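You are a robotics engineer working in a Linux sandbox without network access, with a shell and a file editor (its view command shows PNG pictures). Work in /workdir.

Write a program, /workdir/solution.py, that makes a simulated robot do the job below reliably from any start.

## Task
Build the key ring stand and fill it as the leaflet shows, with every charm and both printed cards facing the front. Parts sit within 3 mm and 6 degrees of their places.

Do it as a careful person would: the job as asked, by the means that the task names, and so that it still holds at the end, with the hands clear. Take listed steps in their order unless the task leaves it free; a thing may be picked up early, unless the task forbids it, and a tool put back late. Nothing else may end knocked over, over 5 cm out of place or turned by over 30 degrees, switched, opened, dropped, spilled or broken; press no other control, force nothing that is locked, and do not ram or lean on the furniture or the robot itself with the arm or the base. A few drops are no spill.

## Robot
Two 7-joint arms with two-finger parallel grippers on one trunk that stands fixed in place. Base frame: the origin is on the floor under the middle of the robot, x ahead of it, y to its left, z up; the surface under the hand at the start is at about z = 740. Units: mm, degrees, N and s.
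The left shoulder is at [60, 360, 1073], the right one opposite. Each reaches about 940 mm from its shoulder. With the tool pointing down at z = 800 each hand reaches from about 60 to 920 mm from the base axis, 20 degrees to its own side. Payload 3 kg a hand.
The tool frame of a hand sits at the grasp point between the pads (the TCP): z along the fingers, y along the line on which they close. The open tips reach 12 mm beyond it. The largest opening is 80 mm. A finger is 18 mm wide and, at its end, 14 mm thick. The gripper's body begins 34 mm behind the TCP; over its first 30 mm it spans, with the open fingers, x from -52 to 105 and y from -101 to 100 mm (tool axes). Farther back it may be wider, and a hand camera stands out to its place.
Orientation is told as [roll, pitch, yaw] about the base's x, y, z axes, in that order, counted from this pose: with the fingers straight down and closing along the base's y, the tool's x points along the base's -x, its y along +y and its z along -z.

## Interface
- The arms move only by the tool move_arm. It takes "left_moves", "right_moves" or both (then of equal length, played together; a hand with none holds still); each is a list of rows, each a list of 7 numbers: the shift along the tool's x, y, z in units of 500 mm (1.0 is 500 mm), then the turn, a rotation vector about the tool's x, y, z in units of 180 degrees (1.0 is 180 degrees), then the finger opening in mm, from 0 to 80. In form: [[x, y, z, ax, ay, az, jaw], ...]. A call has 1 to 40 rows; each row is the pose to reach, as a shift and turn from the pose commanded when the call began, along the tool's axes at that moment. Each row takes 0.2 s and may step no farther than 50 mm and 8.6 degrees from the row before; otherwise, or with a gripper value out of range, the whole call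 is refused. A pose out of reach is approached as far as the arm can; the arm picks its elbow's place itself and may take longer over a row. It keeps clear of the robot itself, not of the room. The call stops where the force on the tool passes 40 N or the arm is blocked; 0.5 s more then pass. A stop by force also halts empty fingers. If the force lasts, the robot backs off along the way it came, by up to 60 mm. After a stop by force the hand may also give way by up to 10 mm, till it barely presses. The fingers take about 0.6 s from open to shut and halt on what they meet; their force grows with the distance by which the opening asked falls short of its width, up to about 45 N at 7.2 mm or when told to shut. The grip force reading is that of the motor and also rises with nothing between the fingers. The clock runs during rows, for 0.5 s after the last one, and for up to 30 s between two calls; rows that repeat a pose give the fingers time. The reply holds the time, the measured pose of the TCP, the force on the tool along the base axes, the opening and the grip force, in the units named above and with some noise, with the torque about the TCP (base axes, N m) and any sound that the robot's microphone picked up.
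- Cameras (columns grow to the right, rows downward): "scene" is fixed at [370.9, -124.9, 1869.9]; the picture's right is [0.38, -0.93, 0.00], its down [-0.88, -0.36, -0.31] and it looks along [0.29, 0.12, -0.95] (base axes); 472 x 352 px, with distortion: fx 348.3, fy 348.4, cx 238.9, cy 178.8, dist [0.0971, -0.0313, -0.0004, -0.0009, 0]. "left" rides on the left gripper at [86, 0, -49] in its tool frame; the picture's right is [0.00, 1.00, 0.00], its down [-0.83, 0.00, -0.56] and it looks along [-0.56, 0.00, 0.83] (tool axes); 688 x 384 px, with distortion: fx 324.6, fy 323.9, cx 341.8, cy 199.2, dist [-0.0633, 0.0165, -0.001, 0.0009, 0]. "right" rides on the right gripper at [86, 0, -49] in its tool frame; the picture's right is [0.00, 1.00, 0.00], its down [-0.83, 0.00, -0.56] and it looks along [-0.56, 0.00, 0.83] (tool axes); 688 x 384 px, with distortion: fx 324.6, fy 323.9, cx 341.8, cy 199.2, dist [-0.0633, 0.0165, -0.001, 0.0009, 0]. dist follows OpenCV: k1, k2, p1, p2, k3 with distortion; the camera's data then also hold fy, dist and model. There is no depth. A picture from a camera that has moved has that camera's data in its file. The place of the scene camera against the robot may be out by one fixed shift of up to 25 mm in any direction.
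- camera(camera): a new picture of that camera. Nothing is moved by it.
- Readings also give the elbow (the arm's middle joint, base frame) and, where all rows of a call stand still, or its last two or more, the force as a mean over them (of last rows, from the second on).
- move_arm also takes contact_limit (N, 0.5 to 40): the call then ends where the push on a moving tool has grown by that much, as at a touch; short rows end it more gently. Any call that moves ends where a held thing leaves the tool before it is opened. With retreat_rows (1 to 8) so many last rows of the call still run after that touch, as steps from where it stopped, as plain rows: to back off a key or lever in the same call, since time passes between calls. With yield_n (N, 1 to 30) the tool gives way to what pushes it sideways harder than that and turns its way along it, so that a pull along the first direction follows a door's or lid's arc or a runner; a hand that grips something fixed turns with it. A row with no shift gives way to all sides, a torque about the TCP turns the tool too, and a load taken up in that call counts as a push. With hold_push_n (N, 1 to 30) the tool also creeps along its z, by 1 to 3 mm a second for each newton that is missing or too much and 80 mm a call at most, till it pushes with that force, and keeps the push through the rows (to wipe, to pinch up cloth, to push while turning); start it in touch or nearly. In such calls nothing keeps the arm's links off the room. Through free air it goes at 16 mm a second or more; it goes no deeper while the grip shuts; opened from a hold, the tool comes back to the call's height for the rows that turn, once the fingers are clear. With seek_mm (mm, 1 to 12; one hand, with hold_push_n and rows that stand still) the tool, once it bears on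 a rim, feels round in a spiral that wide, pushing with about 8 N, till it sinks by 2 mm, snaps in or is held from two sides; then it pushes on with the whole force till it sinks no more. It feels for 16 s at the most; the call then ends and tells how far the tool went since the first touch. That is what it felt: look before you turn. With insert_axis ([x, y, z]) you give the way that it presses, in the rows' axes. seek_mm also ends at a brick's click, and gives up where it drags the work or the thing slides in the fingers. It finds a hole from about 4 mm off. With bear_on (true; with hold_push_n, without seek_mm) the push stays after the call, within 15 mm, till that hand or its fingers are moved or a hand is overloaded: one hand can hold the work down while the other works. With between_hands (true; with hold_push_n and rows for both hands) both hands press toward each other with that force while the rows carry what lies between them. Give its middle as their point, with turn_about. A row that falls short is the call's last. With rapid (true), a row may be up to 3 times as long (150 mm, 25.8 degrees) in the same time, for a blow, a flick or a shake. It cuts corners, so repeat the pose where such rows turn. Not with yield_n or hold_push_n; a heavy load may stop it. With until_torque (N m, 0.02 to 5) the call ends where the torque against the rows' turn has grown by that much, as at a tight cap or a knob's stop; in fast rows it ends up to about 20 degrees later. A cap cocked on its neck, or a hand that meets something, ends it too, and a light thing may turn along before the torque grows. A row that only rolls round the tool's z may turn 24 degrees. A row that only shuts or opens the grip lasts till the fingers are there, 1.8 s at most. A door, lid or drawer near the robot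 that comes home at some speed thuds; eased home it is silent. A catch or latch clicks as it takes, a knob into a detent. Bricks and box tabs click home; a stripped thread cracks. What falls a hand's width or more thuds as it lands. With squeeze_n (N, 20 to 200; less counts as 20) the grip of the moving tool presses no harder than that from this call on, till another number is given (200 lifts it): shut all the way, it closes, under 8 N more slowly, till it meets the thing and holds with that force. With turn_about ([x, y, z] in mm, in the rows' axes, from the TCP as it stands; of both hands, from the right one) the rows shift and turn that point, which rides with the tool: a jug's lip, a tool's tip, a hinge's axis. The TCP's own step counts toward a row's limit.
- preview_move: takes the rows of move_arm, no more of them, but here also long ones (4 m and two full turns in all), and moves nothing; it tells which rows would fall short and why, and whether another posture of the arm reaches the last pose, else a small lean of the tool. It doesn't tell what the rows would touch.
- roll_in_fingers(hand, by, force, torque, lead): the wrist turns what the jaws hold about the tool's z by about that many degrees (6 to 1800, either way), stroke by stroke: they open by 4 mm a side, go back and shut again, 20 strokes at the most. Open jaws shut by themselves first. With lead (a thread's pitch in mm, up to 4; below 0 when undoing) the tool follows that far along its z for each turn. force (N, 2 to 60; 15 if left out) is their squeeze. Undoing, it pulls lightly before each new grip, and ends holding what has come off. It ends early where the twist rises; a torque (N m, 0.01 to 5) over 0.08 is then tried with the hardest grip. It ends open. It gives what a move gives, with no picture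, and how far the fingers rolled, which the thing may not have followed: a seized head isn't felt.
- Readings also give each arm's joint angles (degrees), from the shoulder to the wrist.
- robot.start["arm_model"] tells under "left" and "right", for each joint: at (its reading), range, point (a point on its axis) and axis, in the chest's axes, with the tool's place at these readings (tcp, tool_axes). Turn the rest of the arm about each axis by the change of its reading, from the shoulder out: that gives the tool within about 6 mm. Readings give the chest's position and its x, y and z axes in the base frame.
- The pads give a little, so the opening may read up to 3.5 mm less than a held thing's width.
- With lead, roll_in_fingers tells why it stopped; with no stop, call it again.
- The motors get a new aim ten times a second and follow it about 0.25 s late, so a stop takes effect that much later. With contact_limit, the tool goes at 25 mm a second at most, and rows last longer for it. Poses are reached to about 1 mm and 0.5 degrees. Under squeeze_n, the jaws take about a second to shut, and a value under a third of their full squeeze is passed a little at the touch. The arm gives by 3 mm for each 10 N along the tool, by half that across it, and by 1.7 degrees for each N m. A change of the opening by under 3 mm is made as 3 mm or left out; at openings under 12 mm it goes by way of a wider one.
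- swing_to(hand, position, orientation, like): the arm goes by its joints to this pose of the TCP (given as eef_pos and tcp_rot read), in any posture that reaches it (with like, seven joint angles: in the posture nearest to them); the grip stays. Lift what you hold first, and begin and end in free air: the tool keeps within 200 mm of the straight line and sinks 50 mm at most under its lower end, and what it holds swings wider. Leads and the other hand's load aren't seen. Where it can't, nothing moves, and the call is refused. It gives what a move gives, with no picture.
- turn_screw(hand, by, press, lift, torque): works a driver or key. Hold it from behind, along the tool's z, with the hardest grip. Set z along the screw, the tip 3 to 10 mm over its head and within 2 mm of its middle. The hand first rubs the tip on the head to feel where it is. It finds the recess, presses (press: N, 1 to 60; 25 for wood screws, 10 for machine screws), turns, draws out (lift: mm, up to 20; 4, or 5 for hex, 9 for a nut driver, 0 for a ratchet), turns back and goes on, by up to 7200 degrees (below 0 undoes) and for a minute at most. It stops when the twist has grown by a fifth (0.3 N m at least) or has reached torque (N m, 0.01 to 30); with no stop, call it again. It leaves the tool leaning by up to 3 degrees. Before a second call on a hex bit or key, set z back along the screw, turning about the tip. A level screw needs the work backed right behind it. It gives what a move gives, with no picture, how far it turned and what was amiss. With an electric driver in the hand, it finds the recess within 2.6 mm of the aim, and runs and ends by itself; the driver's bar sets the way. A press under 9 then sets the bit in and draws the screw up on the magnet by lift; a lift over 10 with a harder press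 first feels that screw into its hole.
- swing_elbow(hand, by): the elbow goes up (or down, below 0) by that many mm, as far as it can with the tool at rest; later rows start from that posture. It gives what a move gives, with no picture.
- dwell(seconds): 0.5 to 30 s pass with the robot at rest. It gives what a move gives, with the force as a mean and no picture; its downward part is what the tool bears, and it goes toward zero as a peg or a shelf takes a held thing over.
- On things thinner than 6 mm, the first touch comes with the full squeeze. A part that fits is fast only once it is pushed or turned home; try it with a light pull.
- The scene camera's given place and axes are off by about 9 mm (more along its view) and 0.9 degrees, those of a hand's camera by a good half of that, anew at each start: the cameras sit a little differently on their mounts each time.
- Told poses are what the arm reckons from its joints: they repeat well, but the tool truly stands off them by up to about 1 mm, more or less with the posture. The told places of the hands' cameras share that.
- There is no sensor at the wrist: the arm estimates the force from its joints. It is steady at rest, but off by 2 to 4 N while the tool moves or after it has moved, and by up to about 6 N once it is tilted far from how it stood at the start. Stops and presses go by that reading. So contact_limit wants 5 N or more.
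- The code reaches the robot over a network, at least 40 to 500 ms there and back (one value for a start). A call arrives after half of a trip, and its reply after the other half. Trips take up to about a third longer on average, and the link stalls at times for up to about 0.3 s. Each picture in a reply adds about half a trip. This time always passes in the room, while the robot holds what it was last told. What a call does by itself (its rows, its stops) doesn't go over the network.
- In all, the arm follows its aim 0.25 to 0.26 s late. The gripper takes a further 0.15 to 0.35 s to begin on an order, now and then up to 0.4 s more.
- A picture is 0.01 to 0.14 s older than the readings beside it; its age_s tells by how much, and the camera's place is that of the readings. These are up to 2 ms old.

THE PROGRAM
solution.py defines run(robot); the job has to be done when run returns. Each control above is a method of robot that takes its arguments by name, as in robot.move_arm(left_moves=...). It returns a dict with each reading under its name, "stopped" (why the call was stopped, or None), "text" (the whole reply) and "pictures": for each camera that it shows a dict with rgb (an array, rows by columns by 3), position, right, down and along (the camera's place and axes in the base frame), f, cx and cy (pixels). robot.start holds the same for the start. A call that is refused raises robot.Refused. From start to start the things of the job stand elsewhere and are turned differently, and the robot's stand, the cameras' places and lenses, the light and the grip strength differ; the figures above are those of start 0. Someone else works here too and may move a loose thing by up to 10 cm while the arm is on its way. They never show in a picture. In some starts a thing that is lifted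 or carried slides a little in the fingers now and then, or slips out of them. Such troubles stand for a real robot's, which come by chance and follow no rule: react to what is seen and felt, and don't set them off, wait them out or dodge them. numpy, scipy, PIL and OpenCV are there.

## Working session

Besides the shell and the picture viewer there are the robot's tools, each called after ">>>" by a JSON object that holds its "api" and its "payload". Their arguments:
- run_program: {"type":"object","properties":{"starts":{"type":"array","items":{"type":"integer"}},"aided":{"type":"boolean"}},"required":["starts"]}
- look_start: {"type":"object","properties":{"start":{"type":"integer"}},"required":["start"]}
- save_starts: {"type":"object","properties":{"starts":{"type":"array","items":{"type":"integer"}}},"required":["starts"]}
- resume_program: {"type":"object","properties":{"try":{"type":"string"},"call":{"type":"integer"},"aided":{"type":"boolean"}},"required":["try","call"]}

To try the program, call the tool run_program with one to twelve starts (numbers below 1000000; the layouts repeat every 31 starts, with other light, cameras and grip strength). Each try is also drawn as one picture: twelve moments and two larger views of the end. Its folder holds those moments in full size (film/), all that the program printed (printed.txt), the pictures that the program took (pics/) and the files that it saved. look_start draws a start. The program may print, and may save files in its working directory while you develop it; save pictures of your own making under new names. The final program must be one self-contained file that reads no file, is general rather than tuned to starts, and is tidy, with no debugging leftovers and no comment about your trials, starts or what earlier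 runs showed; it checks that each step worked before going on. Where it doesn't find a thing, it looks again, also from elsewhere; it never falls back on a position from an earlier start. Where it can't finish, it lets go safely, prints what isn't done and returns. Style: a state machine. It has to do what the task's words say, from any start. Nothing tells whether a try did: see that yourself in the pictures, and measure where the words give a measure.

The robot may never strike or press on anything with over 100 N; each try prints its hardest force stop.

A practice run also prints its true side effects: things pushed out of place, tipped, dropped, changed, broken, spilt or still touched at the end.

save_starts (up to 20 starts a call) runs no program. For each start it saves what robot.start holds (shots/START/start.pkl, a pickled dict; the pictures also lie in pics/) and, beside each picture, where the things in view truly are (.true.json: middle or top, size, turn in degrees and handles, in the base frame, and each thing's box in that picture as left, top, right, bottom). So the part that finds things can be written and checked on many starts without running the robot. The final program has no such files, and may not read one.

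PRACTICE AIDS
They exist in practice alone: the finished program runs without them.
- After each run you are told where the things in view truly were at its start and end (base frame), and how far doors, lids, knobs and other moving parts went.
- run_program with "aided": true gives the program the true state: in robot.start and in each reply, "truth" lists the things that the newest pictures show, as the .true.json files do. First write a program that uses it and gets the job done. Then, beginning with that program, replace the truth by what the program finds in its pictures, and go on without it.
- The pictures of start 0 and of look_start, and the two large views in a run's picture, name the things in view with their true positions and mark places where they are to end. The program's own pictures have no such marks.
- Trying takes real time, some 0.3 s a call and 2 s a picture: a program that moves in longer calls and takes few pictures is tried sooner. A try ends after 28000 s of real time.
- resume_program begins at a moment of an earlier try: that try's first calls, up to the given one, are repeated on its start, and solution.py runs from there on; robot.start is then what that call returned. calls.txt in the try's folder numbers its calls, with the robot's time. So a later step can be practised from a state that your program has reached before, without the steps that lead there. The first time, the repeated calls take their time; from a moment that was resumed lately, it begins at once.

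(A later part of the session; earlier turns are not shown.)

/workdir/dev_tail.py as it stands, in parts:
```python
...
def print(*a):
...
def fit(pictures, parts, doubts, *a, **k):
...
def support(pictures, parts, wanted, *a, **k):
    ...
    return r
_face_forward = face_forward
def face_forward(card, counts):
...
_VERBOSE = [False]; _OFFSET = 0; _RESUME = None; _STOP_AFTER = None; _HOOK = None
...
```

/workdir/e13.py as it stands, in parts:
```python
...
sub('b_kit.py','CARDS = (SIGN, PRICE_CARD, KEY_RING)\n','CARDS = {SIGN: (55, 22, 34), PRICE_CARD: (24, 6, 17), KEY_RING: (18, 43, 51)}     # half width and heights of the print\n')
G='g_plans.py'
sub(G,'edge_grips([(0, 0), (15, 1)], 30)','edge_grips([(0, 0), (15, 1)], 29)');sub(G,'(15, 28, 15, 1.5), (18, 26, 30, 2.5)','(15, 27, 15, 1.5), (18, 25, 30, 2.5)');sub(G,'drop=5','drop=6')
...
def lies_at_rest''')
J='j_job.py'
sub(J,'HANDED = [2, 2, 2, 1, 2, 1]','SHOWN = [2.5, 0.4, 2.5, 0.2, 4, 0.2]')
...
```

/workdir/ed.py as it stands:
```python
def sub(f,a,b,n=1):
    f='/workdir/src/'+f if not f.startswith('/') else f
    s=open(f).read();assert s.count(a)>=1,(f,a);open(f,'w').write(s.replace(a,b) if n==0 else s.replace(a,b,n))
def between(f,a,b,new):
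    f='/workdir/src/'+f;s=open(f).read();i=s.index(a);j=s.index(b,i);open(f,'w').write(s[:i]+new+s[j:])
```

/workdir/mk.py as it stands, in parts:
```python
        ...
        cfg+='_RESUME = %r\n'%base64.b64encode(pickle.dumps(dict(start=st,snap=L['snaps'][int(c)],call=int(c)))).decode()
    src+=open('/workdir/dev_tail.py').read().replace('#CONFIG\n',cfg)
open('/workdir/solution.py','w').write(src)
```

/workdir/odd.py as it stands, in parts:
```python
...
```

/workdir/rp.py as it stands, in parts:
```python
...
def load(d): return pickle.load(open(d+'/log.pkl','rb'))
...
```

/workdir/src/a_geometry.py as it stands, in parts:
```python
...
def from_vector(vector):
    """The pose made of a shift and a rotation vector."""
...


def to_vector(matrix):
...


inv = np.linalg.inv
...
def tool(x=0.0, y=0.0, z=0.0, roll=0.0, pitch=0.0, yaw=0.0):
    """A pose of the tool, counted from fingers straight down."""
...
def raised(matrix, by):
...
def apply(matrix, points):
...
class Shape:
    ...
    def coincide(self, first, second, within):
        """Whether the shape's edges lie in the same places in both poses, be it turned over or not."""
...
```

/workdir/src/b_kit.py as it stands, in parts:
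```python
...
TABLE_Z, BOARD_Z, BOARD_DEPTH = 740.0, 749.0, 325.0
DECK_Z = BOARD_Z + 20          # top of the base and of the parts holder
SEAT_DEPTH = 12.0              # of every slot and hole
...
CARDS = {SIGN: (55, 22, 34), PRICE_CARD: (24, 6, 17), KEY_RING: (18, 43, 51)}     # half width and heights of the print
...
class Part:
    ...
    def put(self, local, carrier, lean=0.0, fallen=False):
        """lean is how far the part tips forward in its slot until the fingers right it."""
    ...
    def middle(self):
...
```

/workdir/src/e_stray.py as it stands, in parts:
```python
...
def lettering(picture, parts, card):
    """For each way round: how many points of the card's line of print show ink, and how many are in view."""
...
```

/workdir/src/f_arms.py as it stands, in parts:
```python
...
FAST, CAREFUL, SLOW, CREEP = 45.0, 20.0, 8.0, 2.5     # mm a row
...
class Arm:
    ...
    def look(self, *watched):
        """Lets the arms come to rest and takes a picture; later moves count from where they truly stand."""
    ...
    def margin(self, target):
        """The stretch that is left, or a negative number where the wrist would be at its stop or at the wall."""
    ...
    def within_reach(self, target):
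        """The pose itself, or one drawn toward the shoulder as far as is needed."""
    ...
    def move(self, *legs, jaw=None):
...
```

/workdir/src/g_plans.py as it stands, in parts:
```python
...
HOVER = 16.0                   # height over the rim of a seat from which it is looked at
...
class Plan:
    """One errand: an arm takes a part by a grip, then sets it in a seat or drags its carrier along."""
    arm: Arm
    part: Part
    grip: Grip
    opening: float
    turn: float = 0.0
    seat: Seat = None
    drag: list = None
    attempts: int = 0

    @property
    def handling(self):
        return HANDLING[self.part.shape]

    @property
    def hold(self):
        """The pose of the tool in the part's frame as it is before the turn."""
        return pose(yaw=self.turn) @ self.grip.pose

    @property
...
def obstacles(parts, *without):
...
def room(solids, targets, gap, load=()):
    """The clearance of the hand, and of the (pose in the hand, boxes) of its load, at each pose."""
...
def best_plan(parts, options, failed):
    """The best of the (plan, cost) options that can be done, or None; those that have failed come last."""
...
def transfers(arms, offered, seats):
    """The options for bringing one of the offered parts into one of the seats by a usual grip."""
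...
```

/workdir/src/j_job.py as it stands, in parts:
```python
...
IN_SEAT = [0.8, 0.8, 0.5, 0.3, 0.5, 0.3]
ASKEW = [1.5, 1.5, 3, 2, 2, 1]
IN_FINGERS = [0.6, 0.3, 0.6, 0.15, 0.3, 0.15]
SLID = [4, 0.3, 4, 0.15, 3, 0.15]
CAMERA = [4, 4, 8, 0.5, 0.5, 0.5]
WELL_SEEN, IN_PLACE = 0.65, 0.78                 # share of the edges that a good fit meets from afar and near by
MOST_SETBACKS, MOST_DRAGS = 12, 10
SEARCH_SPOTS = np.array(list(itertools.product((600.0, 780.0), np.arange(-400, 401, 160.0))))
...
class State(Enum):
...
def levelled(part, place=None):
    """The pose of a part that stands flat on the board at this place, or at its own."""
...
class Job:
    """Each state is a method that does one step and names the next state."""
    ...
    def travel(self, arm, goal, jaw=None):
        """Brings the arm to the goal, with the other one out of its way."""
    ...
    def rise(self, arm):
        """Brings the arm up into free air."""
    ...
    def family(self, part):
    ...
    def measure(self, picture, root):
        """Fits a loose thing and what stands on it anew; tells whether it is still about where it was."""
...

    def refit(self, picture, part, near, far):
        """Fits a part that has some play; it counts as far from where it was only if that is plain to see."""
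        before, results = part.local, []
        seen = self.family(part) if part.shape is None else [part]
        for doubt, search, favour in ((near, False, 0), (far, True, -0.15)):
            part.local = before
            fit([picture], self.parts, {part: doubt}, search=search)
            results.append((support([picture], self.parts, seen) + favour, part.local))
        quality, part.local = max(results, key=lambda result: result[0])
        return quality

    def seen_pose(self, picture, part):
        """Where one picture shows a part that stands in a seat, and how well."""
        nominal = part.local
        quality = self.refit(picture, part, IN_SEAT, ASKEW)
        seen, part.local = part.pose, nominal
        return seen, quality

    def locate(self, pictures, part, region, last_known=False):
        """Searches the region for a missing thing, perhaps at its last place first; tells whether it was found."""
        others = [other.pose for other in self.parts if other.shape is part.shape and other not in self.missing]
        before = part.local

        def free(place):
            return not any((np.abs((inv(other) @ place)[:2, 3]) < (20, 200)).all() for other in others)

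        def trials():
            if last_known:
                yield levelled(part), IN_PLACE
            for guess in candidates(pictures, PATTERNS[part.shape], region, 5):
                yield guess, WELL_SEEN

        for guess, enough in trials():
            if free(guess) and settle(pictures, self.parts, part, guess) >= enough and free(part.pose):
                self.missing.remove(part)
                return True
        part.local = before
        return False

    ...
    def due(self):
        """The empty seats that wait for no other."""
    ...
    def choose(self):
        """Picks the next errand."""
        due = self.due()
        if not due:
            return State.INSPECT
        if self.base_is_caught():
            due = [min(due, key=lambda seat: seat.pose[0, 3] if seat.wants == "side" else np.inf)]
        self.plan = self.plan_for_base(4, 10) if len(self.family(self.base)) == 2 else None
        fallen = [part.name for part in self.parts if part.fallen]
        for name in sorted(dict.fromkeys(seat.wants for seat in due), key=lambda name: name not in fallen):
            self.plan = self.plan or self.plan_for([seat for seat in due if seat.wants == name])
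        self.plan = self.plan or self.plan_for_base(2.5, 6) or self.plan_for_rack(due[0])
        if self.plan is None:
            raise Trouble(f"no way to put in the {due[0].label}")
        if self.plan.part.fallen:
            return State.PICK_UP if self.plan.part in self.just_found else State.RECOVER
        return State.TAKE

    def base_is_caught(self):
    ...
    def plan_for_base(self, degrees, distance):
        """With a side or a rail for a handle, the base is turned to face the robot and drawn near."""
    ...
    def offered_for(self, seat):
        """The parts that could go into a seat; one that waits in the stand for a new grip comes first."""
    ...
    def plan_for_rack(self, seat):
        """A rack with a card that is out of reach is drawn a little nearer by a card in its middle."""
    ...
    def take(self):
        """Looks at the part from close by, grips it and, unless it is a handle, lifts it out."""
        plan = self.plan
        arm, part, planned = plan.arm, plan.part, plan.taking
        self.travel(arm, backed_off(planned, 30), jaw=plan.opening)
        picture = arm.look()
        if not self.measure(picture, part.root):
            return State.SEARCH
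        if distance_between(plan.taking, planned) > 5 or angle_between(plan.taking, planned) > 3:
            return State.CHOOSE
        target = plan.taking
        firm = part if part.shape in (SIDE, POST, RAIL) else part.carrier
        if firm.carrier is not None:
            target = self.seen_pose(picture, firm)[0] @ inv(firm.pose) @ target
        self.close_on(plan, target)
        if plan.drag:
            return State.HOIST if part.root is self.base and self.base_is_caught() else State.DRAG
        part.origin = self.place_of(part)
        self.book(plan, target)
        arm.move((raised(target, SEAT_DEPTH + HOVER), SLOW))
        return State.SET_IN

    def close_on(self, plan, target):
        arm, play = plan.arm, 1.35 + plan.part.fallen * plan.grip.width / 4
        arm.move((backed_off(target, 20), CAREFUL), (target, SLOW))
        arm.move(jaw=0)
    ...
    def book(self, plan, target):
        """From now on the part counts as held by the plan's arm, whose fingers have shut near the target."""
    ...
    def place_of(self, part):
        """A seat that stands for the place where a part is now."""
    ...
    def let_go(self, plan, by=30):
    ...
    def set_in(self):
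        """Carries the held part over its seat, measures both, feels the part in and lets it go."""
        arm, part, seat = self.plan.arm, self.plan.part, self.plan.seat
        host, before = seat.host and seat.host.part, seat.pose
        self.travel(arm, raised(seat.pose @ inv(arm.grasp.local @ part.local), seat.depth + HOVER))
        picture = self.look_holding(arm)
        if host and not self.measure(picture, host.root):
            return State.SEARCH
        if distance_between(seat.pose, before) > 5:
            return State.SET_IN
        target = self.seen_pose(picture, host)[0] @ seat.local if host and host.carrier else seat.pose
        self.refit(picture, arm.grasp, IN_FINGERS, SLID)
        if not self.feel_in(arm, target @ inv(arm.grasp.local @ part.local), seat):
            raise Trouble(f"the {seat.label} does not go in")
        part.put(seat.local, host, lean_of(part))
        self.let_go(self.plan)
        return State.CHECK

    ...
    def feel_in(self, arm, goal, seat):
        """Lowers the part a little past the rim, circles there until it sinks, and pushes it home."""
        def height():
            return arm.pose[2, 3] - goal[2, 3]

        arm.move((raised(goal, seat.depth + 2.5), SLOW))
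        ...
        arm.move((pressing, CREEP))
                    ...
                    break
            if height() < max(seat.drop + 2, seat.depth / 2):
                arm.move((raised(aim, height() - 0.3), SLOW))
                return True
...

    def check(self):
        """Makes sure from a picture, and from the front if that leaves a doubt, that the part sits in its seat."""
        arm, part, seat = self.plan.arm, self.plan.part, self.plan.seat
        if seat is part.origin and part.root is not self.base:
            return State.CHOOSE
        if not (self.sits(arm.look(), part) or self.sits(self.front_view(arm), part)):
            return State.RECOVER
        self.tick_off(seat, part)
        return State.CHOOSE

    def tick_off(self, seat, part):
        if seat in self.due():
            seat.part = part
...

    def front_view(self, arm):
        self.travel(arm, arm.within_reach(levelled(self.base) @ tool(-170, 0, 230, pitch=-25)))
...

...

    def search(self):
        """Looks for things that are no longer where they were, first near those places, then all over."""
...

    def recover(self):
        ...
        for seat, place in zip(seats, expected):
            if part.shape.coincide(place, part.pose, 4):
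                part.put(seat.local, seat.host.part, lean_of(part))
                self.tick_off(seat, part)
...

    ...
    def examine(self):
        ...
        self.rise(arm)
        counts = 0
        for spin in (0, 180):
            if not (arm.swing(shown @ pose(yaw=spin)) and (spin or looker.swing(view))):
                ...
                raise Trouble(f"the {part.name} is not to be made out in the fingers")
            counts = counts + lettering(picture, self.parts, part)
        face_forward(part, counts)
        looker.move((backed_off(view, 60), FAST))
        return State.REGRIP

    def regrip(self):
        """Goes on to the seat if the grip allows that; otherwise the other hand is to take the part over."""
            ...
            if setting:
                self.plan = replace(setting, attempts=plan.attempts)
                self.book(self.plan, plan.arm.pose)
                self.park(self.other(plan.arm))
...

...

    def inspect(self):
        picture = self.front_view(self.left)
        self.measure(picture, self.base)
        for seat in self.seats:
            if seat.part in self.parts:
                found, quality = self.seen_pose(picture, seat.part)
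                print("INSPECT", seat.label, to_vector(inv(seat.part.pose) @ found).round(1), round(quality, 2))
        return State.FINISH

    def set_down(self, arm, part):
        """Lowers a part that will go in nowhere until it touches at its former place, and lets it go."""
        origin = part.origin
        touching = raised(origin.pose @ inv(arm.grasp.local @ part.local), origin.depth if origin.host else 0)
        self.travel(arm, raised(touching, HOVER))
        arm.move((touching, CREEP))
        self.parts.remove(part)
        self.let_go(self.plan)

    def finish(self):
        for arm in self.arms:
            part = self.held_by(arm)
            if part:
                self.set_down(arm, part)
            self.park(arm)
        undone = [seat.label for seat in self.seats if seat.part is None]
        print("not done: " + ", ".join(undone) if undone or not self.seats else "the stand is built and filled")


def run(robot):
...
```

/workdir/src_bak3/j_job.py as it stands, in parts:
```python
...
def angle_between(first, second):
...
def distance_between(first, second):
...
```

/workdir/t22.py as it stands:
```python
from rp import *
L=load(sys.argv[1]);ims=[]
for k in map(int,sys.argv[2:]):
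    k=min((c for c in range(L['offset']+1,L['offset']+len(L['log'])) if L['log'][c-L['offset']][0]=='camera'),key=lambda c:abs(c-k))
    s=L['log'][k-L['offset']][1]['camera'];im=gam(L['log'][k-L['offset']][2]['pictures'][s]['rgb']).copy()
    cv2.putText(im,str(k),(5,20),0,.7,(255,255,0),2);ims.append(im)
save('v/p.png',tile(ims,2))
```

View /workdir/v/p.png

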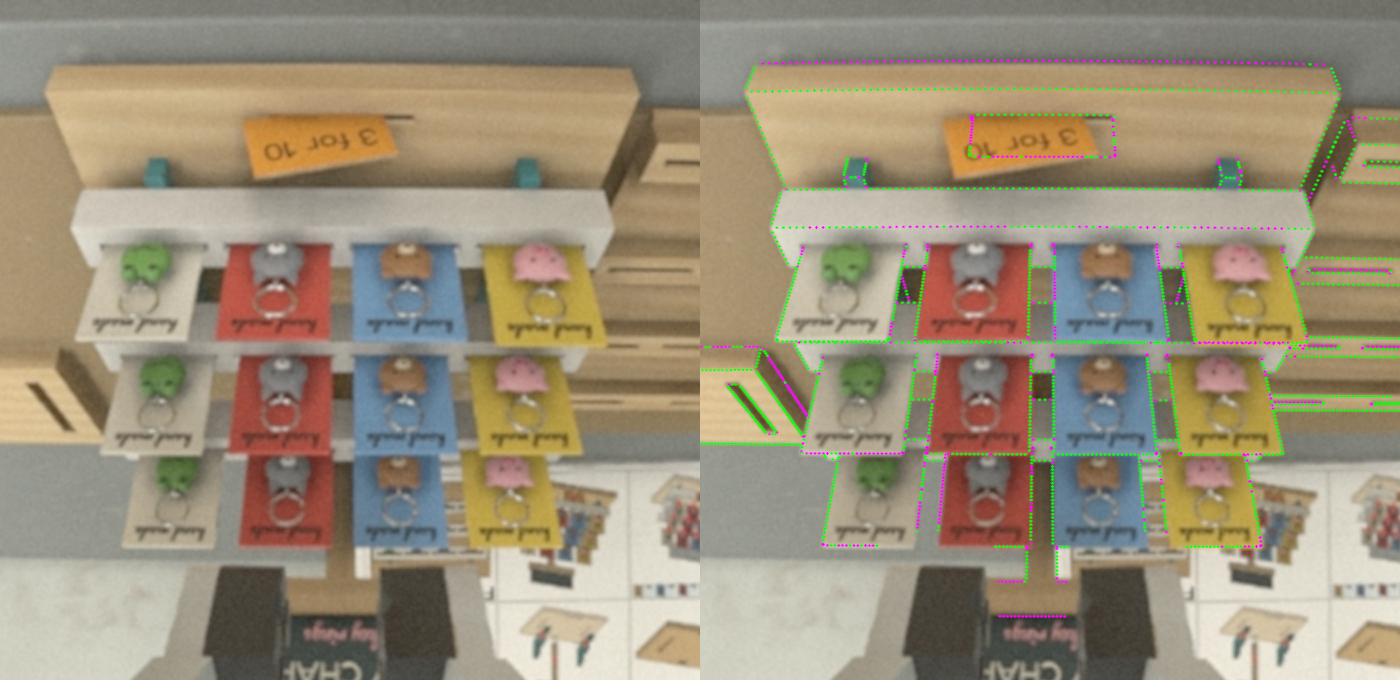

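```bash
cd /workdir; rm -rf src_bak4; cp -r src src_bak4; python - <<'E'
from ed import *
sub('g_plans.py','''    attempts: int = 0

''','''    attempts: int = 0
    examined: bool = False

''')
between('j_job.py','    def refit(self','    def locate(','''    def refit(self, picture, part, near, far):
        """Fits a part that has some play, near where it was and farther off; returns how good either fit is.

        The second one is kept only if it is plainly the better.
        """
        before, qualities, places = part.local, [], []
        seen = self.family(part) if part.shape is None else [part]
        for doubt, search in ((near, False), (far, True)):
            part.local = before
            fit([picture], self.parts, {part: doubt}, search=search)
            qualities.append(support([picture], self.parts, seen))
            places.append(part.local)
        part.local = places[qualities[1] > qualities[0] + 0.15]
        return qualities

    def seen_pose(self, picture, part):
        """Where one picture shows a part that stands in a seat, and how well."""
        nominal = part.local
        quality = max(self.refit(picture, part, IN_SEAT, ASKEW))
        seen, part.local = part.pose, nominal
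        return seen, quality

''')
sub('j_job.py','''        self.refit(picture, arm.grasp, IN_FINGERS, SLID)
''','''        unmoved, slid = self.refit(picture, arm.grasp, IN_FINGERS, SLID)
        if part.shape in CARDS and not self.plan.examined and unmoved < max(0.62, slid - 0.07):
            return State.EXAMINE
''')
sub('j_job.py','''            if height() < max(seat.drop + 2, seat.depth / 2):
''','''            if height() < seat.drop + 2.5 or (self.plan.attempts and height() < seat.depth / 2):
''')
between('j_job.py','    def check(self','    def tick_off(','''    def check(self):
        """Makes sure from a picture that the part sits in its seat; for a card only one from the front will do."""
        arm, part, seat = self.plan.arm, self.plan.part, self.plan.seat
        if seat is part.origin and part.root is not self.base:
            return State.CHOOSE
        at_a_glance = part.shape not in CARDS and self.astray(arm.look(), [part]) == []
        if not at_a_glance and self.astray(self.front_view(arm, part.middle[2]), [part]):
            return State.RECOVER
        self.tick_off(seat, part)
        return State.CHOOSE

''')
between('j_job.py','    def front_view(','    def search(','''    def front_view(self, arm, height):
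        """A picture of the stand from the front that shows what is at this height."""
        self.travel(arm, arm.within_reach(levelled(self.base) @ tool(-170, 0, max(230, height - DECK_Z + 130), pitch=-25)))
        return arm.look()

    def astray(self, picture, parts):
        """Those parts of the stand that the picture does not show in their seats."""
        self.measure(picture, self.base)
        sights = [(part, *self.seen_pose(picture, part)) for part in parts]
        return [part for part, seen, quality in sights if quality < SEATED
                or distance_between(seen, part.pose) > 3.5 or angle_between(seen, part.pose) > 5]

    def retreat(self):
        """Takes an empty hand back from whatever it met; a part that was not between the fingers is looked for."""
        missed = self.plan.arm.jaw == 0 and not self.plan.drag
        self.let_go(self.plan)
        return State.RECOVER if missed else State.CHOOSE

''')
sub('j_job.py','''WELL_SEEN, IN_PLACE = 0.65, 0.78                 # share of the edges that a good fit meets from afar and near by
''','''WELL_SEEN, IN_PLACE, SEATED = 0.65, 0.78, 0.55   # share of the edges that a good fit meets: afar, near by, in the stand
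''')
sub('j_job.py','''        self.close_on(plan, target)
        if plan.drag:
            return State.HOIST if part.root is self.base and self.base_is_caught() else State.DRAG
        part.origin = self.place_of(part)
        self.book(plan, target)
        arm.move((raised(target, SEAT_DEPTH + HOVER), SLOW))
        return State.SET_IN
''','''        part.origin = self.place_of(part)
        self.close_on(plan, target)
        if plan.drag:
            return State.HOIST if part.root is self.base and self.base_is_caught() else State.DRAG
        self.book(plan, target)
        arm.move((raised(target, SEAT_DEPTH + HOVER), SLOW))
        return State.SET_IN if plan.seat else State.REGRIP
''')
sub('j_job.py','''        self.plan = self.plan or self.plan_for_base(2.5, 6) or self.plan_for_rack(due[0])
''','''        self.plan = (self.plan or self.plan_for_base(2.5, 6) or self.plan_for_rack(due[0])
                     or best_plan(self.parts, transfers(self.arms, self.offered_for(due[0]), [None]), self.failed))
''')
sub('j_job.py','''            if part.shape.coincide(place, part.pose, 4):
''','''            if part.shape.coincide(place, part.pose, 4) and (part.shape not in CARDS or angle_between(place, part.pose) < 30):
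''')
sub('j_job.py','''        counts = 0
        for spin''','''        counts, places = 0, []
        for spin''')
sub('j_job.py','''            counts = counts + lettering(picture, self.parts, part)
        face_forward(part, counts)
''','''            counts = counts + lettering(picture, self.parts, part)
            places.append(to_vector(arm.grasp.local))
        arm.grasp.local = from_vector(np.mean(places, axis=0))
        face_forward(part, counts)
        self.plan.examined = True
''')
sub('j_job.py','''                self.plan = replace(setting, attempts=plan.attempts)
''','''                self.plan = replace(setting, attempts=plan.attempts, examined=plan.examined)
''')
between('j_job.py','    def inspect(','    def finish(','''    def inspect(self):
        """Looks the finished stand over from the front; a card that is not in its seat after all is sought again."""
        doubted = [seat.part for seat in self.seats]
        for height in (DECK_Z, DECK_Z + 200):
            doubted = self.astray(self.front_view(self.left, height), doubted)
        for seat in self.seats:
            if seat.part in doubted and seat.part.shape in CARDS and self.setbacks < MOST_SETBACKS:
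                self.plan, seat.part = replace(self.plan, part=seat.part, seat=seat), None
                self.setbacks += 4
                return State.RECOVER
        for part in doubted:
            print(f"a {part.name} may not be fully home")
        return State.FINISH

    def set_down(self, arm, part):
        """Lays a part that will go in nowhere on a free spot of the board."""
        hold, solids = inv(arm.pose) @ part.pose, obstacles(self.parts, arm)
        height = BOARD_Z + 4 + max(apply(hold, part.shape.points)[:, 2].max(), 12)
        spots = [tool(x, y, height, yaw=yaw) for x in (600, 680, 760) for y in range(-400, 401, 40) for yaw in (0, 90)]
        spots = [spot for spot in spots if arm.margin(spot) > 10]
        spot = spots[room(solids, [raised(spot, 15) for spot in spots], 80, [(hold, part.shape.bulk)]).argmax()]
        self.rise(arm)
        self.travel(arm, raised(spot, HOVER))
        arm.move((spot, CREEP))
        part.put(part.pose, None, fallen=True)
        self.let_go(self.plan)

''')
sub('j_job.py','''    def check(self):''','''    def check(self):''')
sub('/workdir/dev_tail.py',"_face_forward = face_forward","""_astray = Job.astray
def _astray2(self, picture, parts):
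    if len(parts) > 1:
        v = _VERBOSE[0]; _VERBOSE[0] = False
        self.measure(picture, self.base)
        for seat in self.seats:
            if seat.part in parts:
                found, quality = self.seen_pose(picture, seat.part)
                print("INSPECT", seat.label, to_vector(inv(seat.part.pose) @ found).round(1), round(quality, 2))
        r = _astray(self, picture, parts); _VERBOSE[0] = v
        return r
    return _astray(self, picture, parts)
Job.astray = _astray2
_face_forward = face_forward""")
E
python mk.py; python -c "import solution"; grep -n "def sits\|self.sits" src/*.py; grep -n "PLAN\|FOUND\|DROPPED" runs/026_start74/trace.txt | cut -c1-160; python -c "
import pickle;L=pickle.load(open('runs/026_start74/log.pkl','rb'));print(L['offset'],list(L['snaps']))"
```

```text
2:PLAN @187 left white -> white key ring in row 1 [ 0.  0. 52.] [ 0.  0. -1.] 2
14:DROPPED white row 3 at [593. 126. 908.]
41:FOUND white fallen [635. 126. 776.] x [ 0.6 -0.  -0.8] z [-0.8  -0.02 -0.6 ]
43:PLAN @207 left white -> white key ring in row 1 [ 0.  0. 52.] [ 0.  0. -1.] 2
55:DROPPED white row 4 at [656. 186. 977.]
83:FOUND white fallen [614. 185. 767.] x [0.27 0.03 0.96] z [ 0.95 -0.15 -0.26]
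110:FOUND white fallen [635. 127. 776.] x [-0.6  -0.03  0.8 ] z [-0.8  -0.02 -0.6 ]
112:PLAN @239 left white -> white key ring in row 1 [ 0.  0. 52.] [ 0.  0. -1.] 2
124:DROPPED white row 3 at [730. 105. 979.]
153:FOUND white seated [737. 124. 792.] x [ 1.   -0.    0.06] z [-0.06  0.    1.  ]
155:PLAN @259 left white -> white key ring in row 1 [ 0.  0. 52.] [ 0.  0. -1.] 2
196:PLAN @276 left red -> red key ring in row 1 [ 0.  0. 52.] [ 0.  0. -1.] 2
208:DROPPED red row 3 at [594. 248. 908.]
263:FOUND red fallen [587. 311. 797.] x [ 1.   -0.    0.08] z [-0.08  0.35  0.93]
265:PLAN @308 left red -> red key ring in row 1 [ 0.  0. 52.] [ 0.  0. -1.] 2
292:PLAN @324 left red -> red key ring in row 1 [ 0.  1. 52.] [-0. -0. -1.] 2
324:PLAN @335 left yellow -> yellow key ring in row 1 [ 0.  0. 52.] [ 0.  0. -1.] 2
336:DROPPED yellow row 2 at [592. 229. 928.]
365:FOUND yellow fallen [587. 256. 796.] x [-1.    0.01 -0.08] z [-0.07  0.24  0.97]
367:PLAN @355 left yellow -> yellow key ring in row 1 [ 0.  0. 52.] [ 0.  0. -1.] 2
390:PLAN @369 left yellow -> yellow key ring in row 1 [-0.  1. 53.] [ 0.01 -0.01 -1.  ] 2
187 [187, 207, 227, 239, 259, 276, 308, 335, 355, 380]
```

>>> {"api": "run_program", "payload": {"starts": [95,100,105,109,110,113]}}

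```text
start 95: the program ran to its end; ended at 864 s after 521 calls; force stops 0; side effects: none; picture: runs/028_start95/film.png
truly, at the start (base frame, mm): key ring stand base middle [735.0, -30.0, 759.0], turned -90.0 degrees; stepped side middle [795.0, -230.0, 802.0], turned -90.0 degrees; stepped side middle [795.0, -300.0, 802.0], turned -90.0 degrees; slotted rail middle [558.0, -229.0, 761.0], turned -85.0 degrees; slotted rail middle [629.0, -325.0, 761.0], turned -90.0 degrees; slotted rail middle [686.0, -325.0, 761.0], turned -90.0 degrees; carded pig key ring middle [659.0, 238.0, 791.0], turned -90.0 degrees; carded pig key ring middle [584.0, 302.0, 791.0], turned -90.0 degrees; carded pig key ring middle [734.0, 366.0, 791.0], turned -90.0 degrees; carded bear key ring middle [584.0, 174.0, 791.0], turned -90.0 degrees; carded bear key ring middle [734.0, 238.0, 791.0], turned -90.0 degrees; carded bear key ring middle [659.0, 366.0, 791.0], turned -90.0 degrees; carded cat key ring middle [584.0, 366.0, 791.0], turned -90.0 degrees; carded cat key ring middle [659.0, 174.0, 791.0], turned -90.0 degrees; carded cat key ring middle [734.0, 302.0, 791.0], turned -90.0 degrees; carded frog key ring middle [659.0, 302.0, 791.0], turned -90.0 degrees
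truly, at the end (base frame, mm): key ring stand base middle [693.0, -8.0, 759.0], turned -93.0 degrees; stepped side middle [689.0, -93.0, 802.0], turned -93.0 degrees; stepped side middle [697.0, 77.0, 802.0], turned -93.0 degrees; slotted rail middle [645.0, -5.0, 795.0], turned -92.0 degrees; slotted rail middle [693.0, -7.0, 823.0], turned -92.0 degrees; slotted rail middle [741.0, -9.0, 851.0], turned -93.0 degrees; carded pig key ring middle [740.0, 76.0, 885.0], turned -93.0 degrees; carded pig key ring middle [642.0, 81.0, 829.0], turned -92.0 degrees; carded pig key ring middle [690.0, 79.0, 857.0], turned -92.0 degrees; carded bear key ring middle [639.0, 24.0, 829.0], turned -92.0 degrees; carded bear key ring middle [736.0, 20.0, 885.0], turned -93.0 degrees; carded bear key ring middle [688.0, 22.0, 857.0], turned -92.0 degrees; carded cat key ring middle [638.0, -33.0, 829.0], turned -92.0 degrees; carded cat key ring middle [685.0, -36.0, 857.0], turned -92.0 degrees; carded cat key ring middle [733.0, -38.0, 885.0], turned -93.0 degrees; carded frog key ring middle [733.0, -94.0, 885.0], turned -93.0 degrees
the stand is built and filled
END 863.8

start 100: the program ran to its end; ended at 914 s after 528 calls; force stops 0; side effects: none; picture: runs/028_start100/film.png
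truly, at the start (base frame, mm): key ring stand base middle [701.0, -18.0, 759.0], turned -164.0 degrees; stepped side middle [795.0, -230.0, 802.0], turned -90.0 degrees; stepped side middle [795.0, -300.0, 802.0], turned -90.0 degrees; slotted rail middle [572.0, -325.0, 761.0], turned -90.0 degrees; slotted rail middle [629.0, -325.0, 761.0], turned -90.0 degrees; slotted rail middle [677.0, -333.0, 761.0], turned -90.0 degrees; carded pig key ring middle [659.0, 238.0, 791.0], turned -90.0 degrees; carded pig key ring middle [584.0, 302.0, 791.0], turned -90.0 degrees; carded pig key ring middle [734.0, 366.0, 791.0], turned -90.0 degrees; carded bear key ring middle [584.0, 174.0, 791.0], turned -90.0 degrees; carded bear key ring middle [734.0, 238.0, 791.0], turned -90.0 degrees; carded bear key ring middle [659.0, 366.0, 791.0], turned -90.0 degrees; carded cat key ring middle [584.0, 366.0, 791.0], turned -90.0 degrees; carded cat key ring middle [659.0, 174.0, 791.0], turned -90.0 degrees; carded cat key ring middle [734.0, 302.0, 791.0], turned -90.0 degrees; carded frog key ring middle [659.0, 302.0, 791.0], turned -90.0 degrees
truly, at the end (base frame, mm): key ring stand base middle [657.0, -4.0, 759.0], turned -88.0 degrees; stepped side middle [660.0, -90.0, 802.0], turned -88.0 degrees; stepped side middle [654.0, 80.0, 802.0], turned -88.0 degrees; slotted rail middle [609.0, -6.0, 795.0], turned 92.0 degrees; slotted rail middle [657.0, -5.0, 823.0], turned 92.0 degrees; slotted rail middle [705.0, -3.0, 851.0], turned -88.0 degrees; carded pig key ring middle [695.0, 82.0, 885.0], turned -88.0 degrees; carded pig key ring middle [599.0, 79.0, 829.0], turned -88.0 degrees; carded pig key ring middle [648.0, 80.0, 857.0], turned -88.0 degrees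; carded bear key ring middle [601.0, 22.0, 829.0], turned -88.0 degrees; carded bear key ring middle [698.0, 26.0, 885.0], turned -88.0 degrees; carded bear key ring middle [650.0, 24.0, 857.0], turned -88.0 degrees; carded cat key ring middle [603.0, -35.0, 829.0], turned -88.0 degrees; carded cat key ring middle [699.0, -31.0, 885.0], turned -88.0 degrees; carded cat key ring middle [652.0, -34.0, 857.0], turned -88.0 degrees; carded frog key ring middle [702.0, -88.0, 885.0], turned -88.0 degrees
the stand is built and filled
END 913.7

start 105: the program ran to its end; ended at 987 s after 557 calls; force stops 0; side effects: none; picture: runs/028_start105/film.png
truly, at the start (base frame, mm): key ring stand base middle [728.0, -59.0, 759.0], turned 9.0 degrees; stepped side middle [795.0, -280.0, 802.0], turned -90.0 degrees; stepped side middle [795.0, -350.0, 802.0], turned -90.0 degrees; slotted rail middle [572.0, -375.0, 761.0], turned -90.0 degrees; slotted rail middle [629.0, -375.0, 761.0], turned -90.0 degrees; slotted rail middle [686.0, -375.0, 761.0], turned -90.0 degrees; carded pig key ring middle [659.0, 188.0, 791.0], turned -90.0 degrees; carded pig key ring middle [584.0, 252.0, 791.0], turned -90.0 degrees; carded pig key ring middle [734.0, 316.0, 791.0], turned -90.0 degrees; carded bear key ring middle [584.0, 124.0, 791.0], turned -90.0 degrees; carded bear key ring middle [734.0, 188.0, 791.0], turned -90.0 degrees; carded bear key ring middle [659.0, 316.0, 791.0], turned -90.0 degrees; carded cat key ring middle [584.0, 316.0, 791.0], turned -90.0 degrees; carded cat key ring middle [659.0, 124.0, 791.0], turned -90.0 degrees; carded cat key ring middle [734.0, 252.0, 791.0], turned -90.0 degrees; carded frog key ring middle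 [659.0, 252.0, 791.0], turned -90.0 degrees
truly, at the end (base frame, mm): key ring stand base middle [661.0, -55.0, 759.0], turned -90.0 degrees; stepped side middle [661.0, 30.0, 802.0], turned -90.0 degrees; stepped side middle [660.0, -140.0, 802.0], turned -90.0 degrees; slotted rail middle [613.0, -55.0, 795.0], turned -90.0 degrees; slotted rail middle [661.0, -56.0, 823.0], turned 90.0 degrees; slotted rail middle [709.0, -55.0, 851.0], turned -90.0 degrees; carded pig key ring middle [704.0, 31.0, 885.0], turned -90.0 degrees; carded pig key ring middle [607.0, 30.0, 829.0], turned -90.0 degrees; carded pig key ring middle [654.0, 30.0, 857.0], turned -90.0 degrees; carded bear key ring middle [607.0, -27.0, 829.0], turned -90.0 degrees; carded bear key ring middle [703.0, -26.0, 885.0], turned -90.0 degrees; carded bear key ring middle [655.0, -27.0, 857.0], turned -90.0 degrees; carded cat key ring middle [606.0, -83.0, 829.0], turned -90.0 degrees; carded cat key ring middle [654.0, -84.0, 857.0], turned -90.0 degrees; carded cat key ring middle [702.0, -83.0, 885.0], turned -90.0 degrees; carded frog key ring middle [702.0, -140.0, 885.0], turned -90.0 degrees
take: stopped in row 5 (left hand): the held thing left the tool; the commanded pose is now the measured one
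FOUND white seated [662. 252. 791.] x [ 1.   -0.    0.06] z [-0.06 -0.    1.  ]
the stand is built and filled
END 986.4

start 109: the program ran to its end; ended at 354 s after 187 calls; force stops 0; side effects: none; picture: runs/028_start109/film.png
truly, at the start (base frame, mm): key ring stand base middle [735.0, -30.0, 759.0], turned -90.0 degrees; stepped side middle [795.0, -230.0, 802.0], turned -90.0 degrees; stepped side middle [795.0, -300.0, 802.0], turned -90.0 degrees; slotted rail middle [564.0, -216.0, 761.0], turned -97.0 degrees; slotted rail middle [633.0, -359.0, 761.0], turned 93.0 degrees; slotted rail middle [686.0, -325.0, 761.0], turned -90.0 degrees; carded pig key ring middle [659.0, 238.0, 791.0], turned -90.0 degrees; carded pig key ring middle [584.0, 302.0, 791.0], turned -90.0 degrees; carded pig key ring middle [734.0, 366.0, 791.0], turned -90.0 degrees; carded bear key ring middle [584.0, 174.0, 791.0], turned -90.0 degrees; carded bear key ring middle [734.0, 238.0, 791.0], turned -90.0 degrees; carded bear key ring middle [659.0, 366.0, 791.0], turned -90.0 degrees; carded cat key ring middle [584.0, 366.0, 791.0], turned -90.0 degrees; carded cat key ring middle [659.0, 174.0, 791.0], turned -90.0 degrees; carded cat key ring middle [734.0, 302.0, 791.0], turned -90.0 degrees; carded frog key ring middle [659.0, 302.0, 791.0], turned -90.0 degrees
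truly, at the end (base frame, mm): key ring stand base middle [709.0, -2.0, 759.0], turned -92.0 degrees; stepped side middle [707.0, -87.0, 802.0], turned -91.0 degrees; stepped side middle [711.0, 83.0, 802.0], turned -91.0 degrees; slotted rail middle [661.0, 0.0, 795.0], turned -91.0 degrees; slotted rail middle [709.0, -1.0, 823.0], turned -91.0 degrees; slotted rail middle [757.0, -2.0, 851.0], turned -91.0 degrees; carded pig key ring middle [659.0, 238.0, 791.0], turned -90.0 degrees; carded pig key ring middle [584.0, 302.0, 791.0], turned -90.0 degrees; carded pig key ring middle [734.0, 366.0, 791.0], turned -90.0 degrees; carded bear key ring middle [583.0, 174.0, 791.0], turned -90.0 degrees; carded bear key ring middle [734.0, 238.0, 791.0], turned -90.0 degrees; carded bear key ring middle [659.0, 366.0, 791.0], turned -90.0 degrees; carded cat key ring middle [584.0, 366.0, 791.0], turned -90.0 degrees; carded cat key ring middle [658.0, 174.0, 791.0], turned -90.0 degrees; carded cat key ring middle [734.0, 302.0, 791.0], turned -90.0 degrees; carded frog key ring middle [659.0, 302.0, 791.0], turned -90.0 degrees
set_in: stopped in row 3 (right hand): the held thing left the tool; the commanded pose is now the measured one
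FOUND side fallen [ 772. -306.  812.] x [ 0.96  0.03 -0.28] z [ 0.28 -0.11  0.95]
set_in: stopped in row 8 (left hand): the held thing left the tool; the commanded pose is now the measured one
FOUND sign fallen [847. 345. 747.] x [-0.04  0.01  1.  ] z [ 1.   -0.    0.04]
choose: no way to put in the sign
not done: sign, price card, white key ring in row 1, red key ring in row 1, yellow key ring in row 1, blue key ring in row 1, red key ring in row 2, red key ring in row 3, white key ring in row 3, white key ring in row 2, blue key ring in row 2, blue key ring in row 3, yellow key ring in row 3, yellow key ring in row 2
END 354.1

start 110: the program ran to its end; ended at 1072 s after 591 calls; force stops 0; side effects: none; picture: runs/028_start110/film.png
truly, at the start (base frame, mm): key ring stand base middle [785.0, -30.0, 759.0], turned -90.0 degrees; stepped side middle [845.0, -230.0, 802.0], turned -90.0 degrees; stepped side middle [845.0, -300.0, 802.0], turned -90.0 degrees; slotted rail middle [599.0, -236.0, 761.0], turned -84.0 degrees; slotted rail middle [679.0, -325.0, 761.0], turned -90.0 degrees; slotted rail middle [736.0, -325.0, 761.0], turned -90.0 degrees; carded pig key ring middle [709.0, 238.0, 791.0], turned -90.0 degrees; carded pig key ring middle [634.0, 302.0, 791.0], turned -90.0 degrees; carded pig key ring middle [784.0, 366.0, 791.0], turned -90.0 degrees; carded bear key ring middle [634.0, 174.0, 791.0], turned -90.0 degrees; carded bear key ring middle [784.0, 238.0, 791.0], turned -90.0 degrees; carded bear key ring middle [709.0, 366.0, 791.0], turned -90.0 degrees; carded cat key ring middle [634.0, 366.0, 791.0], turned -90.0 degrees; carded cat key ring middle [709.0, 174.0, 791.0], turned -90.0 degrees; carded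 cat key ring middle [784.0, 302.0, 791.0], turned -90.0 degrees; carded frog key ring middle [709.0, 302.0, 791.0], turned -90.0 degrees
truly, at the end (base frame, mm): key ring stand base middle [721.0, 3.0, 759.0], turned -92.0 degrees; stepped side middle [718.0, -82.0, 802.0], turned -92.0 degrees; stepped side middle [724.0, 88.0, 802.0], turned -92.0 degrees; slotted rail middle [673.0, 4.0, 795.0], turned -92.0 degrees; slotted rail middle [721.0, 3.0, 823.0], turned -92.0 degrees; slotted rail middle [769.0, 1.0, 851.0], turned -92.0 degrees; carded pig key ring middle [766.0, 87.0, 885.0], turned -92.0 degrees; carded pig key ring middle [670.0, 90.0, 829.0], turned -92.0 degrees; carded pig key ring middle [719.0, 88.0, 857.0], turned -92.0 degrees; carded bear key ring middle [668.0, 34.0, 829.0], turned -92.0 degrees; carded bear key ring middle [765.0, 30.0, 885.0], turned -92.0 degrees; carded bear key ring middle [716.0, 32.0, 857.0], turned -92.0 degrees; carded cat key ring middle [665.0, -24.0, 829.0], turned -92.0 degrees; carded cat key ring middle [761.0, -27.0, 885.0], turned -92.0 degrees; carded cat key ring middle [713.0, -25.0, 857.0], turned -92.0 degrees; carded frog key ring middle [759.0, -85.0, 885.0], turned -92.0 degrees
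set_in: stopped in row 9 (left hand): the held thing left the tool; the commanded pose is now the measured one
FOUND red fallen [617. 210. 785.] x [0.9  0.02 0.44] z [-0.44 -0.01  0.9 ]
set_in: the red key ring in row 1 does not go in
the stand is built and filled
END 1071.6

start 113: the program ran to its end; ended at 972 s after 499 calls; force stops 0; side effects: none; picture: runs/028_start113/film.png
truly, at the start (base frame, mm): key ring stand base middle [707.0, -9.0, 759.0], turned 88.0 degrees; stepped side middle [788.0, -229.0, 802.0], turned -91.0 degrees; stepped side middle [787.0, -298.0, 802.0], turned -91.0 degrees; slotted rail middle [559.0, -275.0, 761.0], turned -99.0 degrees; slotted rail middle [620.0, -320.0, 761.0], turned -91.0 degrees; slotted rail middle [677.0, -321.0, 761.0], turned -91.0 degrees; carded pig key ring middle [660.0, 242.0, 791.0], turned -91.0 degrees; carded pig key ring middle [587.0, 307.0, 791.0], turned -91.0 degrees; carded pig key ring middle [738.0, 369.0, 791.0], turned -91.0 degrees; carded bear key ring middle [584.0, 179.0, 791.0], turned -91.0 degrees; carded bear key ring middle [735.0, 241.0, 791.0], turned -91.0 degrees; carded bear key ring middle [663.0, 370.0, 791.0], turned -91.0 degrees; carded cat key ring middle [588.0, 371.0, 791.0], turned -91.0 degrees; carded cat key ring middle [659.0, 178.0, 791.0], turned -91.0 degrees; carded cat key ring middle [737.0, 305.0, 791.0], turned -91.0 degrees; carded frog key ring middle [662.0, 306.0, 791.0], turned -91.0 degrees
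truly, at the end (base frame, mm): key ring stand base middle [664.0, -2.0, 759.0], turned -91.0 degrees; stepped side middle [663.0, -87.0, 802.0], turned -91.0 degrees; stepped side middle [666.0, 83.0, 802.0], turned -91.0 degrees; slotted rail middle [616.0, -1.0, 795.0], turned -91.0 degrees; slotted rail middle [664.0, -2.0, 823.0], turned -91.0 degrees; slotted rail middle [712.0, -3.0, 851.0], turned -91.0 degrees; carded pig key ring middle [707.0, 82.0, 885.0], turned -91.0 degrees; carded pig key ring middle [611.0, 85.0, 829.0], turned -91.0 degrees; carded pig key ring middle [660.0, 84.0, 857.0], turned -91.0 degrees; carded bear key ring middle [610.0, 28.0, 829.0], turned -91.0 degrees; carded bear key ring middle [706.0, 26.0, 885.0], turned -91.0 degrees; carded bear key ring middle [658.0, 27.0, 857.0], turned -91.0 degrees; carded cat key ring middle [609.0, -29.0, 829.0], turned -91.0 degrees; carded cat key ring middle [657.0, -30.0, 857.0], turned -91.0 degrees; carded cat key ring middle [705.0, -32.0, 885.0], turned -91.0 degrees; carded frog key ring middle [704.0, -88.0, 885.0], turned -91.0 degrees
the stand is built and filled
END 972.3
```

```bash
cd /workdir; python odd.py runs/028* | cut -c1-250; tail -42 runs/028_start109/trace.txt | cut -c1-150 | head -36; python t22.py runs/028_start109 175 178 181 184
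```

```text
== runs/028_start100 26 errands; grip 29 circled 3 | the stand is built and filled
    @379 left white -> white r2 644s t0.98 s0.86 G0.44 SLID0.59(3.2,-0.4,3.0) [examine] G0.84 G0.27 G0.08 G0.09 G0.11 G0.20 G0.20 G0.13 SLID0.31(4.8,2.5,3.2) G0.30 SLID0.89(-2.4,0.2,-0.2) | lettering [[77, 103], [0, 97], [0, 240], [0, 240]] [regrip]
== runs/028_start105 28 errands; grip 34 circled 1 | the stand is built and filled
    @350 left white -> white r2 603s t0.96 !!gap 0.0 24.1 stopped in row 5 (left hand): the held thing left the tool; the commanded pose is now the measure | take: stopped in row 5 (left hand): the held thing left the tool; the commanded pose is now 
    @388 right white -> white r3 683s t0.87 s0.89 G0.90 [examine] G0.84 G0.87 | lettering [[63, 92], [0, 114], [0, 240], [0, 240]] [regrip]
    @442 left blue -> yellow r2 785s t0.96 s0.90 G0.69 c0.89
    I rail 2 -0.1 -0.3  0.2 -0.1  0.4  0.1 0.69
    I rail 3  0.4  0.6 -0.2  0.2  0.1 -0.1 0.68
== runs/028_start109 10 errands; grip 39 circled 3 | not done: sign, price card, white key ring in row 1, red key ring in row 1, yellow key ring in row 1, blue key ring in row 1, red key ring in row 2, r
    @72 right side -> left side 123s t0.95 !!gap 0.0 30.2 stopped in row 3 (right hand): the held thing left the tool; the commanded pose is now the measur | set_in: stopped in row 3 (right hand): the held thing left the tool; the commanded pose is n
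    @164 left sign -> sign 300s t0.96 !!gap 0.0 30.1 stopped in row 8 (left hand): the held thing left the tool; the commanded pose is now the measure | set_in: stopped in row 8 (left hand): the held thing left the tool; the commanded pose is now the
== runs/028_start110 32 errands; grip 33 circled 1 | the stand is built and filled
    @56 right post -> post 98s t0.94 s1.00 G0.68 c0.95
    @171 left price card -> price card 293s t0.97 s1.00 G0.80 SLID0.93(0.8,2.8,-0.5) [examine] G0.97 | lettering [[148, 240], [0, 240], [24, 240], [0, 240]] [regrip]
    @203 left white -> white r1 355s t0.93 s0.97 G0.62 [examine] G0.81 G0.80 G0.23 G0.18 G0.09 G0.14 G0.13 G0.17 SLID0.35(-6.8,-2.9,-4.0) G0.19 SLID0.72(-0.8,0.2,0.3) G0.69 G0.18 G0.14 G0.15 G0.10 G0.13 G0.13 G0.20 | lettering [[55, 63], [0, 66], [0,
    @235 left red -> red r1 417s t0.90 !!gap 0.0 23.9 stopped in row 9 (left hand): the held thing left the tool; the commanded pose is now the measure | set_in: stopped in row 9 (left hand): the held thing left the tool; the commanded pose is now th
    @254 left red -> red r1 452s [pick_up] [examine] G0.98 | lettering [[56, 84], [0, 108], [0, 240], [0, 240]] [regrip]
    @271 left red -> red r1 499s s0.97 G0.72 SLID0.84(1.1,0.6,0.6) | set_in: the red key ring in row 1 does not go in [examine] G1.00 | lettering [[67, 98], [0, 114], [2, 240], [0, 240]] [regrip]
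== runs/028_start113 25 errands; grip 42 circled 0 | the stand is built and filled
    I rail 2 -0.2 -0.2  0.2 -0.1  0.3 -0.  0.66
== runs/028_start95 27 errands; grip 31 circled 0 | the stand is built and filled
    @236 left blue -> blue r1 378s t0.95 s0.96 G0.70 SLID0.83(2.2,-1.5,0.8) [examine] G1.00 | lettering [[49, 66], [0, 63], [0, 240], [0, 240]] [regrip]
    I rail 2 -0.3 -0.1  0.3  0.   0.2 -0.  0.69
    I rail 3  0.2  0.4 -0.2  0.   0.1 -0.  0.69
      fit card rack [ 1.1  -1.25  0.91  0.02 -0.42 -0.13]
      support card rack 0.96
    #170 315s move l n5 [814.8 329.8 812. ] e [-0.1 -0.2  0.2 -0.  -0.   0.3] F [-0.5 -1.2  0. ] gap 13.7 0.0 
    #171 317s move l n1 [814.8 330.1 811.9] e [-0.1  0.1  0.1 -0.  -0.   0.3] F [-0.4 -1.2  0. ] gap 1.4 38.2 
    #172 318s move l n5 [815.  330.1 839.3] e [ 0.1  0.1 -0.5 -0.  -0.   0.3] F [-0.4 -0.8  0.1] gap 1.4 39.1 
  [set_in]
    #173 321s move l n16 [ 813.2  307.7 1030.8] e [ 21.8 300.3  19.8   0.2  -0.5   1.1] F [-1.7 -1.3  0.4] gap 0.0 30.1 stopped in row 8 (left hand): 
set_in: stopped in row 8 (left hand): the held thing left the tool; the commanded pose is now the measured one
  [recover]
    #174 323s move l n9 [815.3 319.7 940.8] e [ 0.1 -0.3  0.8  0.  -0.1  0.1] F [-1.3  0.6  0.7] gap 14.0 0.0 
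    #175 324s dwel l n0 [815.2 319.6 940.5] e [ 0.  -0.4  0.5  0.  -0.1  0.2] F [-1.4  0.8  0.3] gap 14.0 0.0 
    #176 cam left
    #177 328s move l n12 [815.2 319.2 939.3] e [ 0.  -0.8 -0.7  0.   0.3 -0.3] F [-2.7  0.   0. ] gap 14.0 0.0 
    #178 329s dwel l n0 [815.2 319.9 939.3] e [ 0.  -0.1 -0.7  0.   0.3 -0.1] F [-2.8  0.5 -0.1] gap 14.0 0.1 
    #179 cam left
    #180 333s move l n12 [814.8 320.8 940.1] e [-0.4  0.8  0.1  0.2  0.  -0.1] F [-2.2 -0.1  0.5] gap 14.0 0.1 
    #181 334s dwel l n0 [814.9 320.6 940.3] e [-0.3  0.6  0.3  0.1  0.1  0.1] F [-2.2 -0.1  0.5] gap 14.0 0.1 
    #182 cam left
    #183 338s move l n12 [815.2 319.4 939.9] e [ 0.  -0.6 -0.1  0.1 -0.2 -0.1] F [-0.9  0.2  0.8] gap 14.0 0.0 
    #184 339s dwel l n0 [815.2 319.5 939.9] e [ 0.  -0.5 -0.1  0.1 -0.2  0.1] F [-0.9  0.2  0.8] gap 14.0 0.0 
    #185 cam left
      fit base [ 0.14 -0.38 -0.19  0.01 -0.05 -0.44]
      fit parts holder [ 0. -0.  0. -0. -0.  0.]
      fit card rack [-0.37  0.04 -0.33 -0.01  0.02 -0.02]
      fit sign [-4.02  3.78 -1.2  -0.93 -4.62 -0.26]
      fit sign [ 0. -0. -0. -0.  0. -0.]
      fit sign [ 0.  0.  0. -0.  0.  0.]
      fit sign [-0.81  1.37 -2.77 -0.51  2.37 -1.14]
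      fit sign [ 0.64  4.37 -2.74  0.39 -3.03 -1.05]
      fit sign [-2.01  1.39 -5.33 -0.24  3.79 -1.22]
      fit sign [ 0.35  0.99 -0.23 -0.18 -0.66 -0.47]
      fit sign [-3.42  1.32 -3.61 -0.55  0.29 -1.28]
      fit sign [-3.28 -1.09  2.42  0.15 -1.28  0.3 ]
      lettering [[0, 0], [0, 928], [0, 0], [59, 702]]
FOUND sign fallen [847. 345. 747.] x [-0.04  0.01  1.  ] z [ 1.   -0.    0.04]
  [choose]
```

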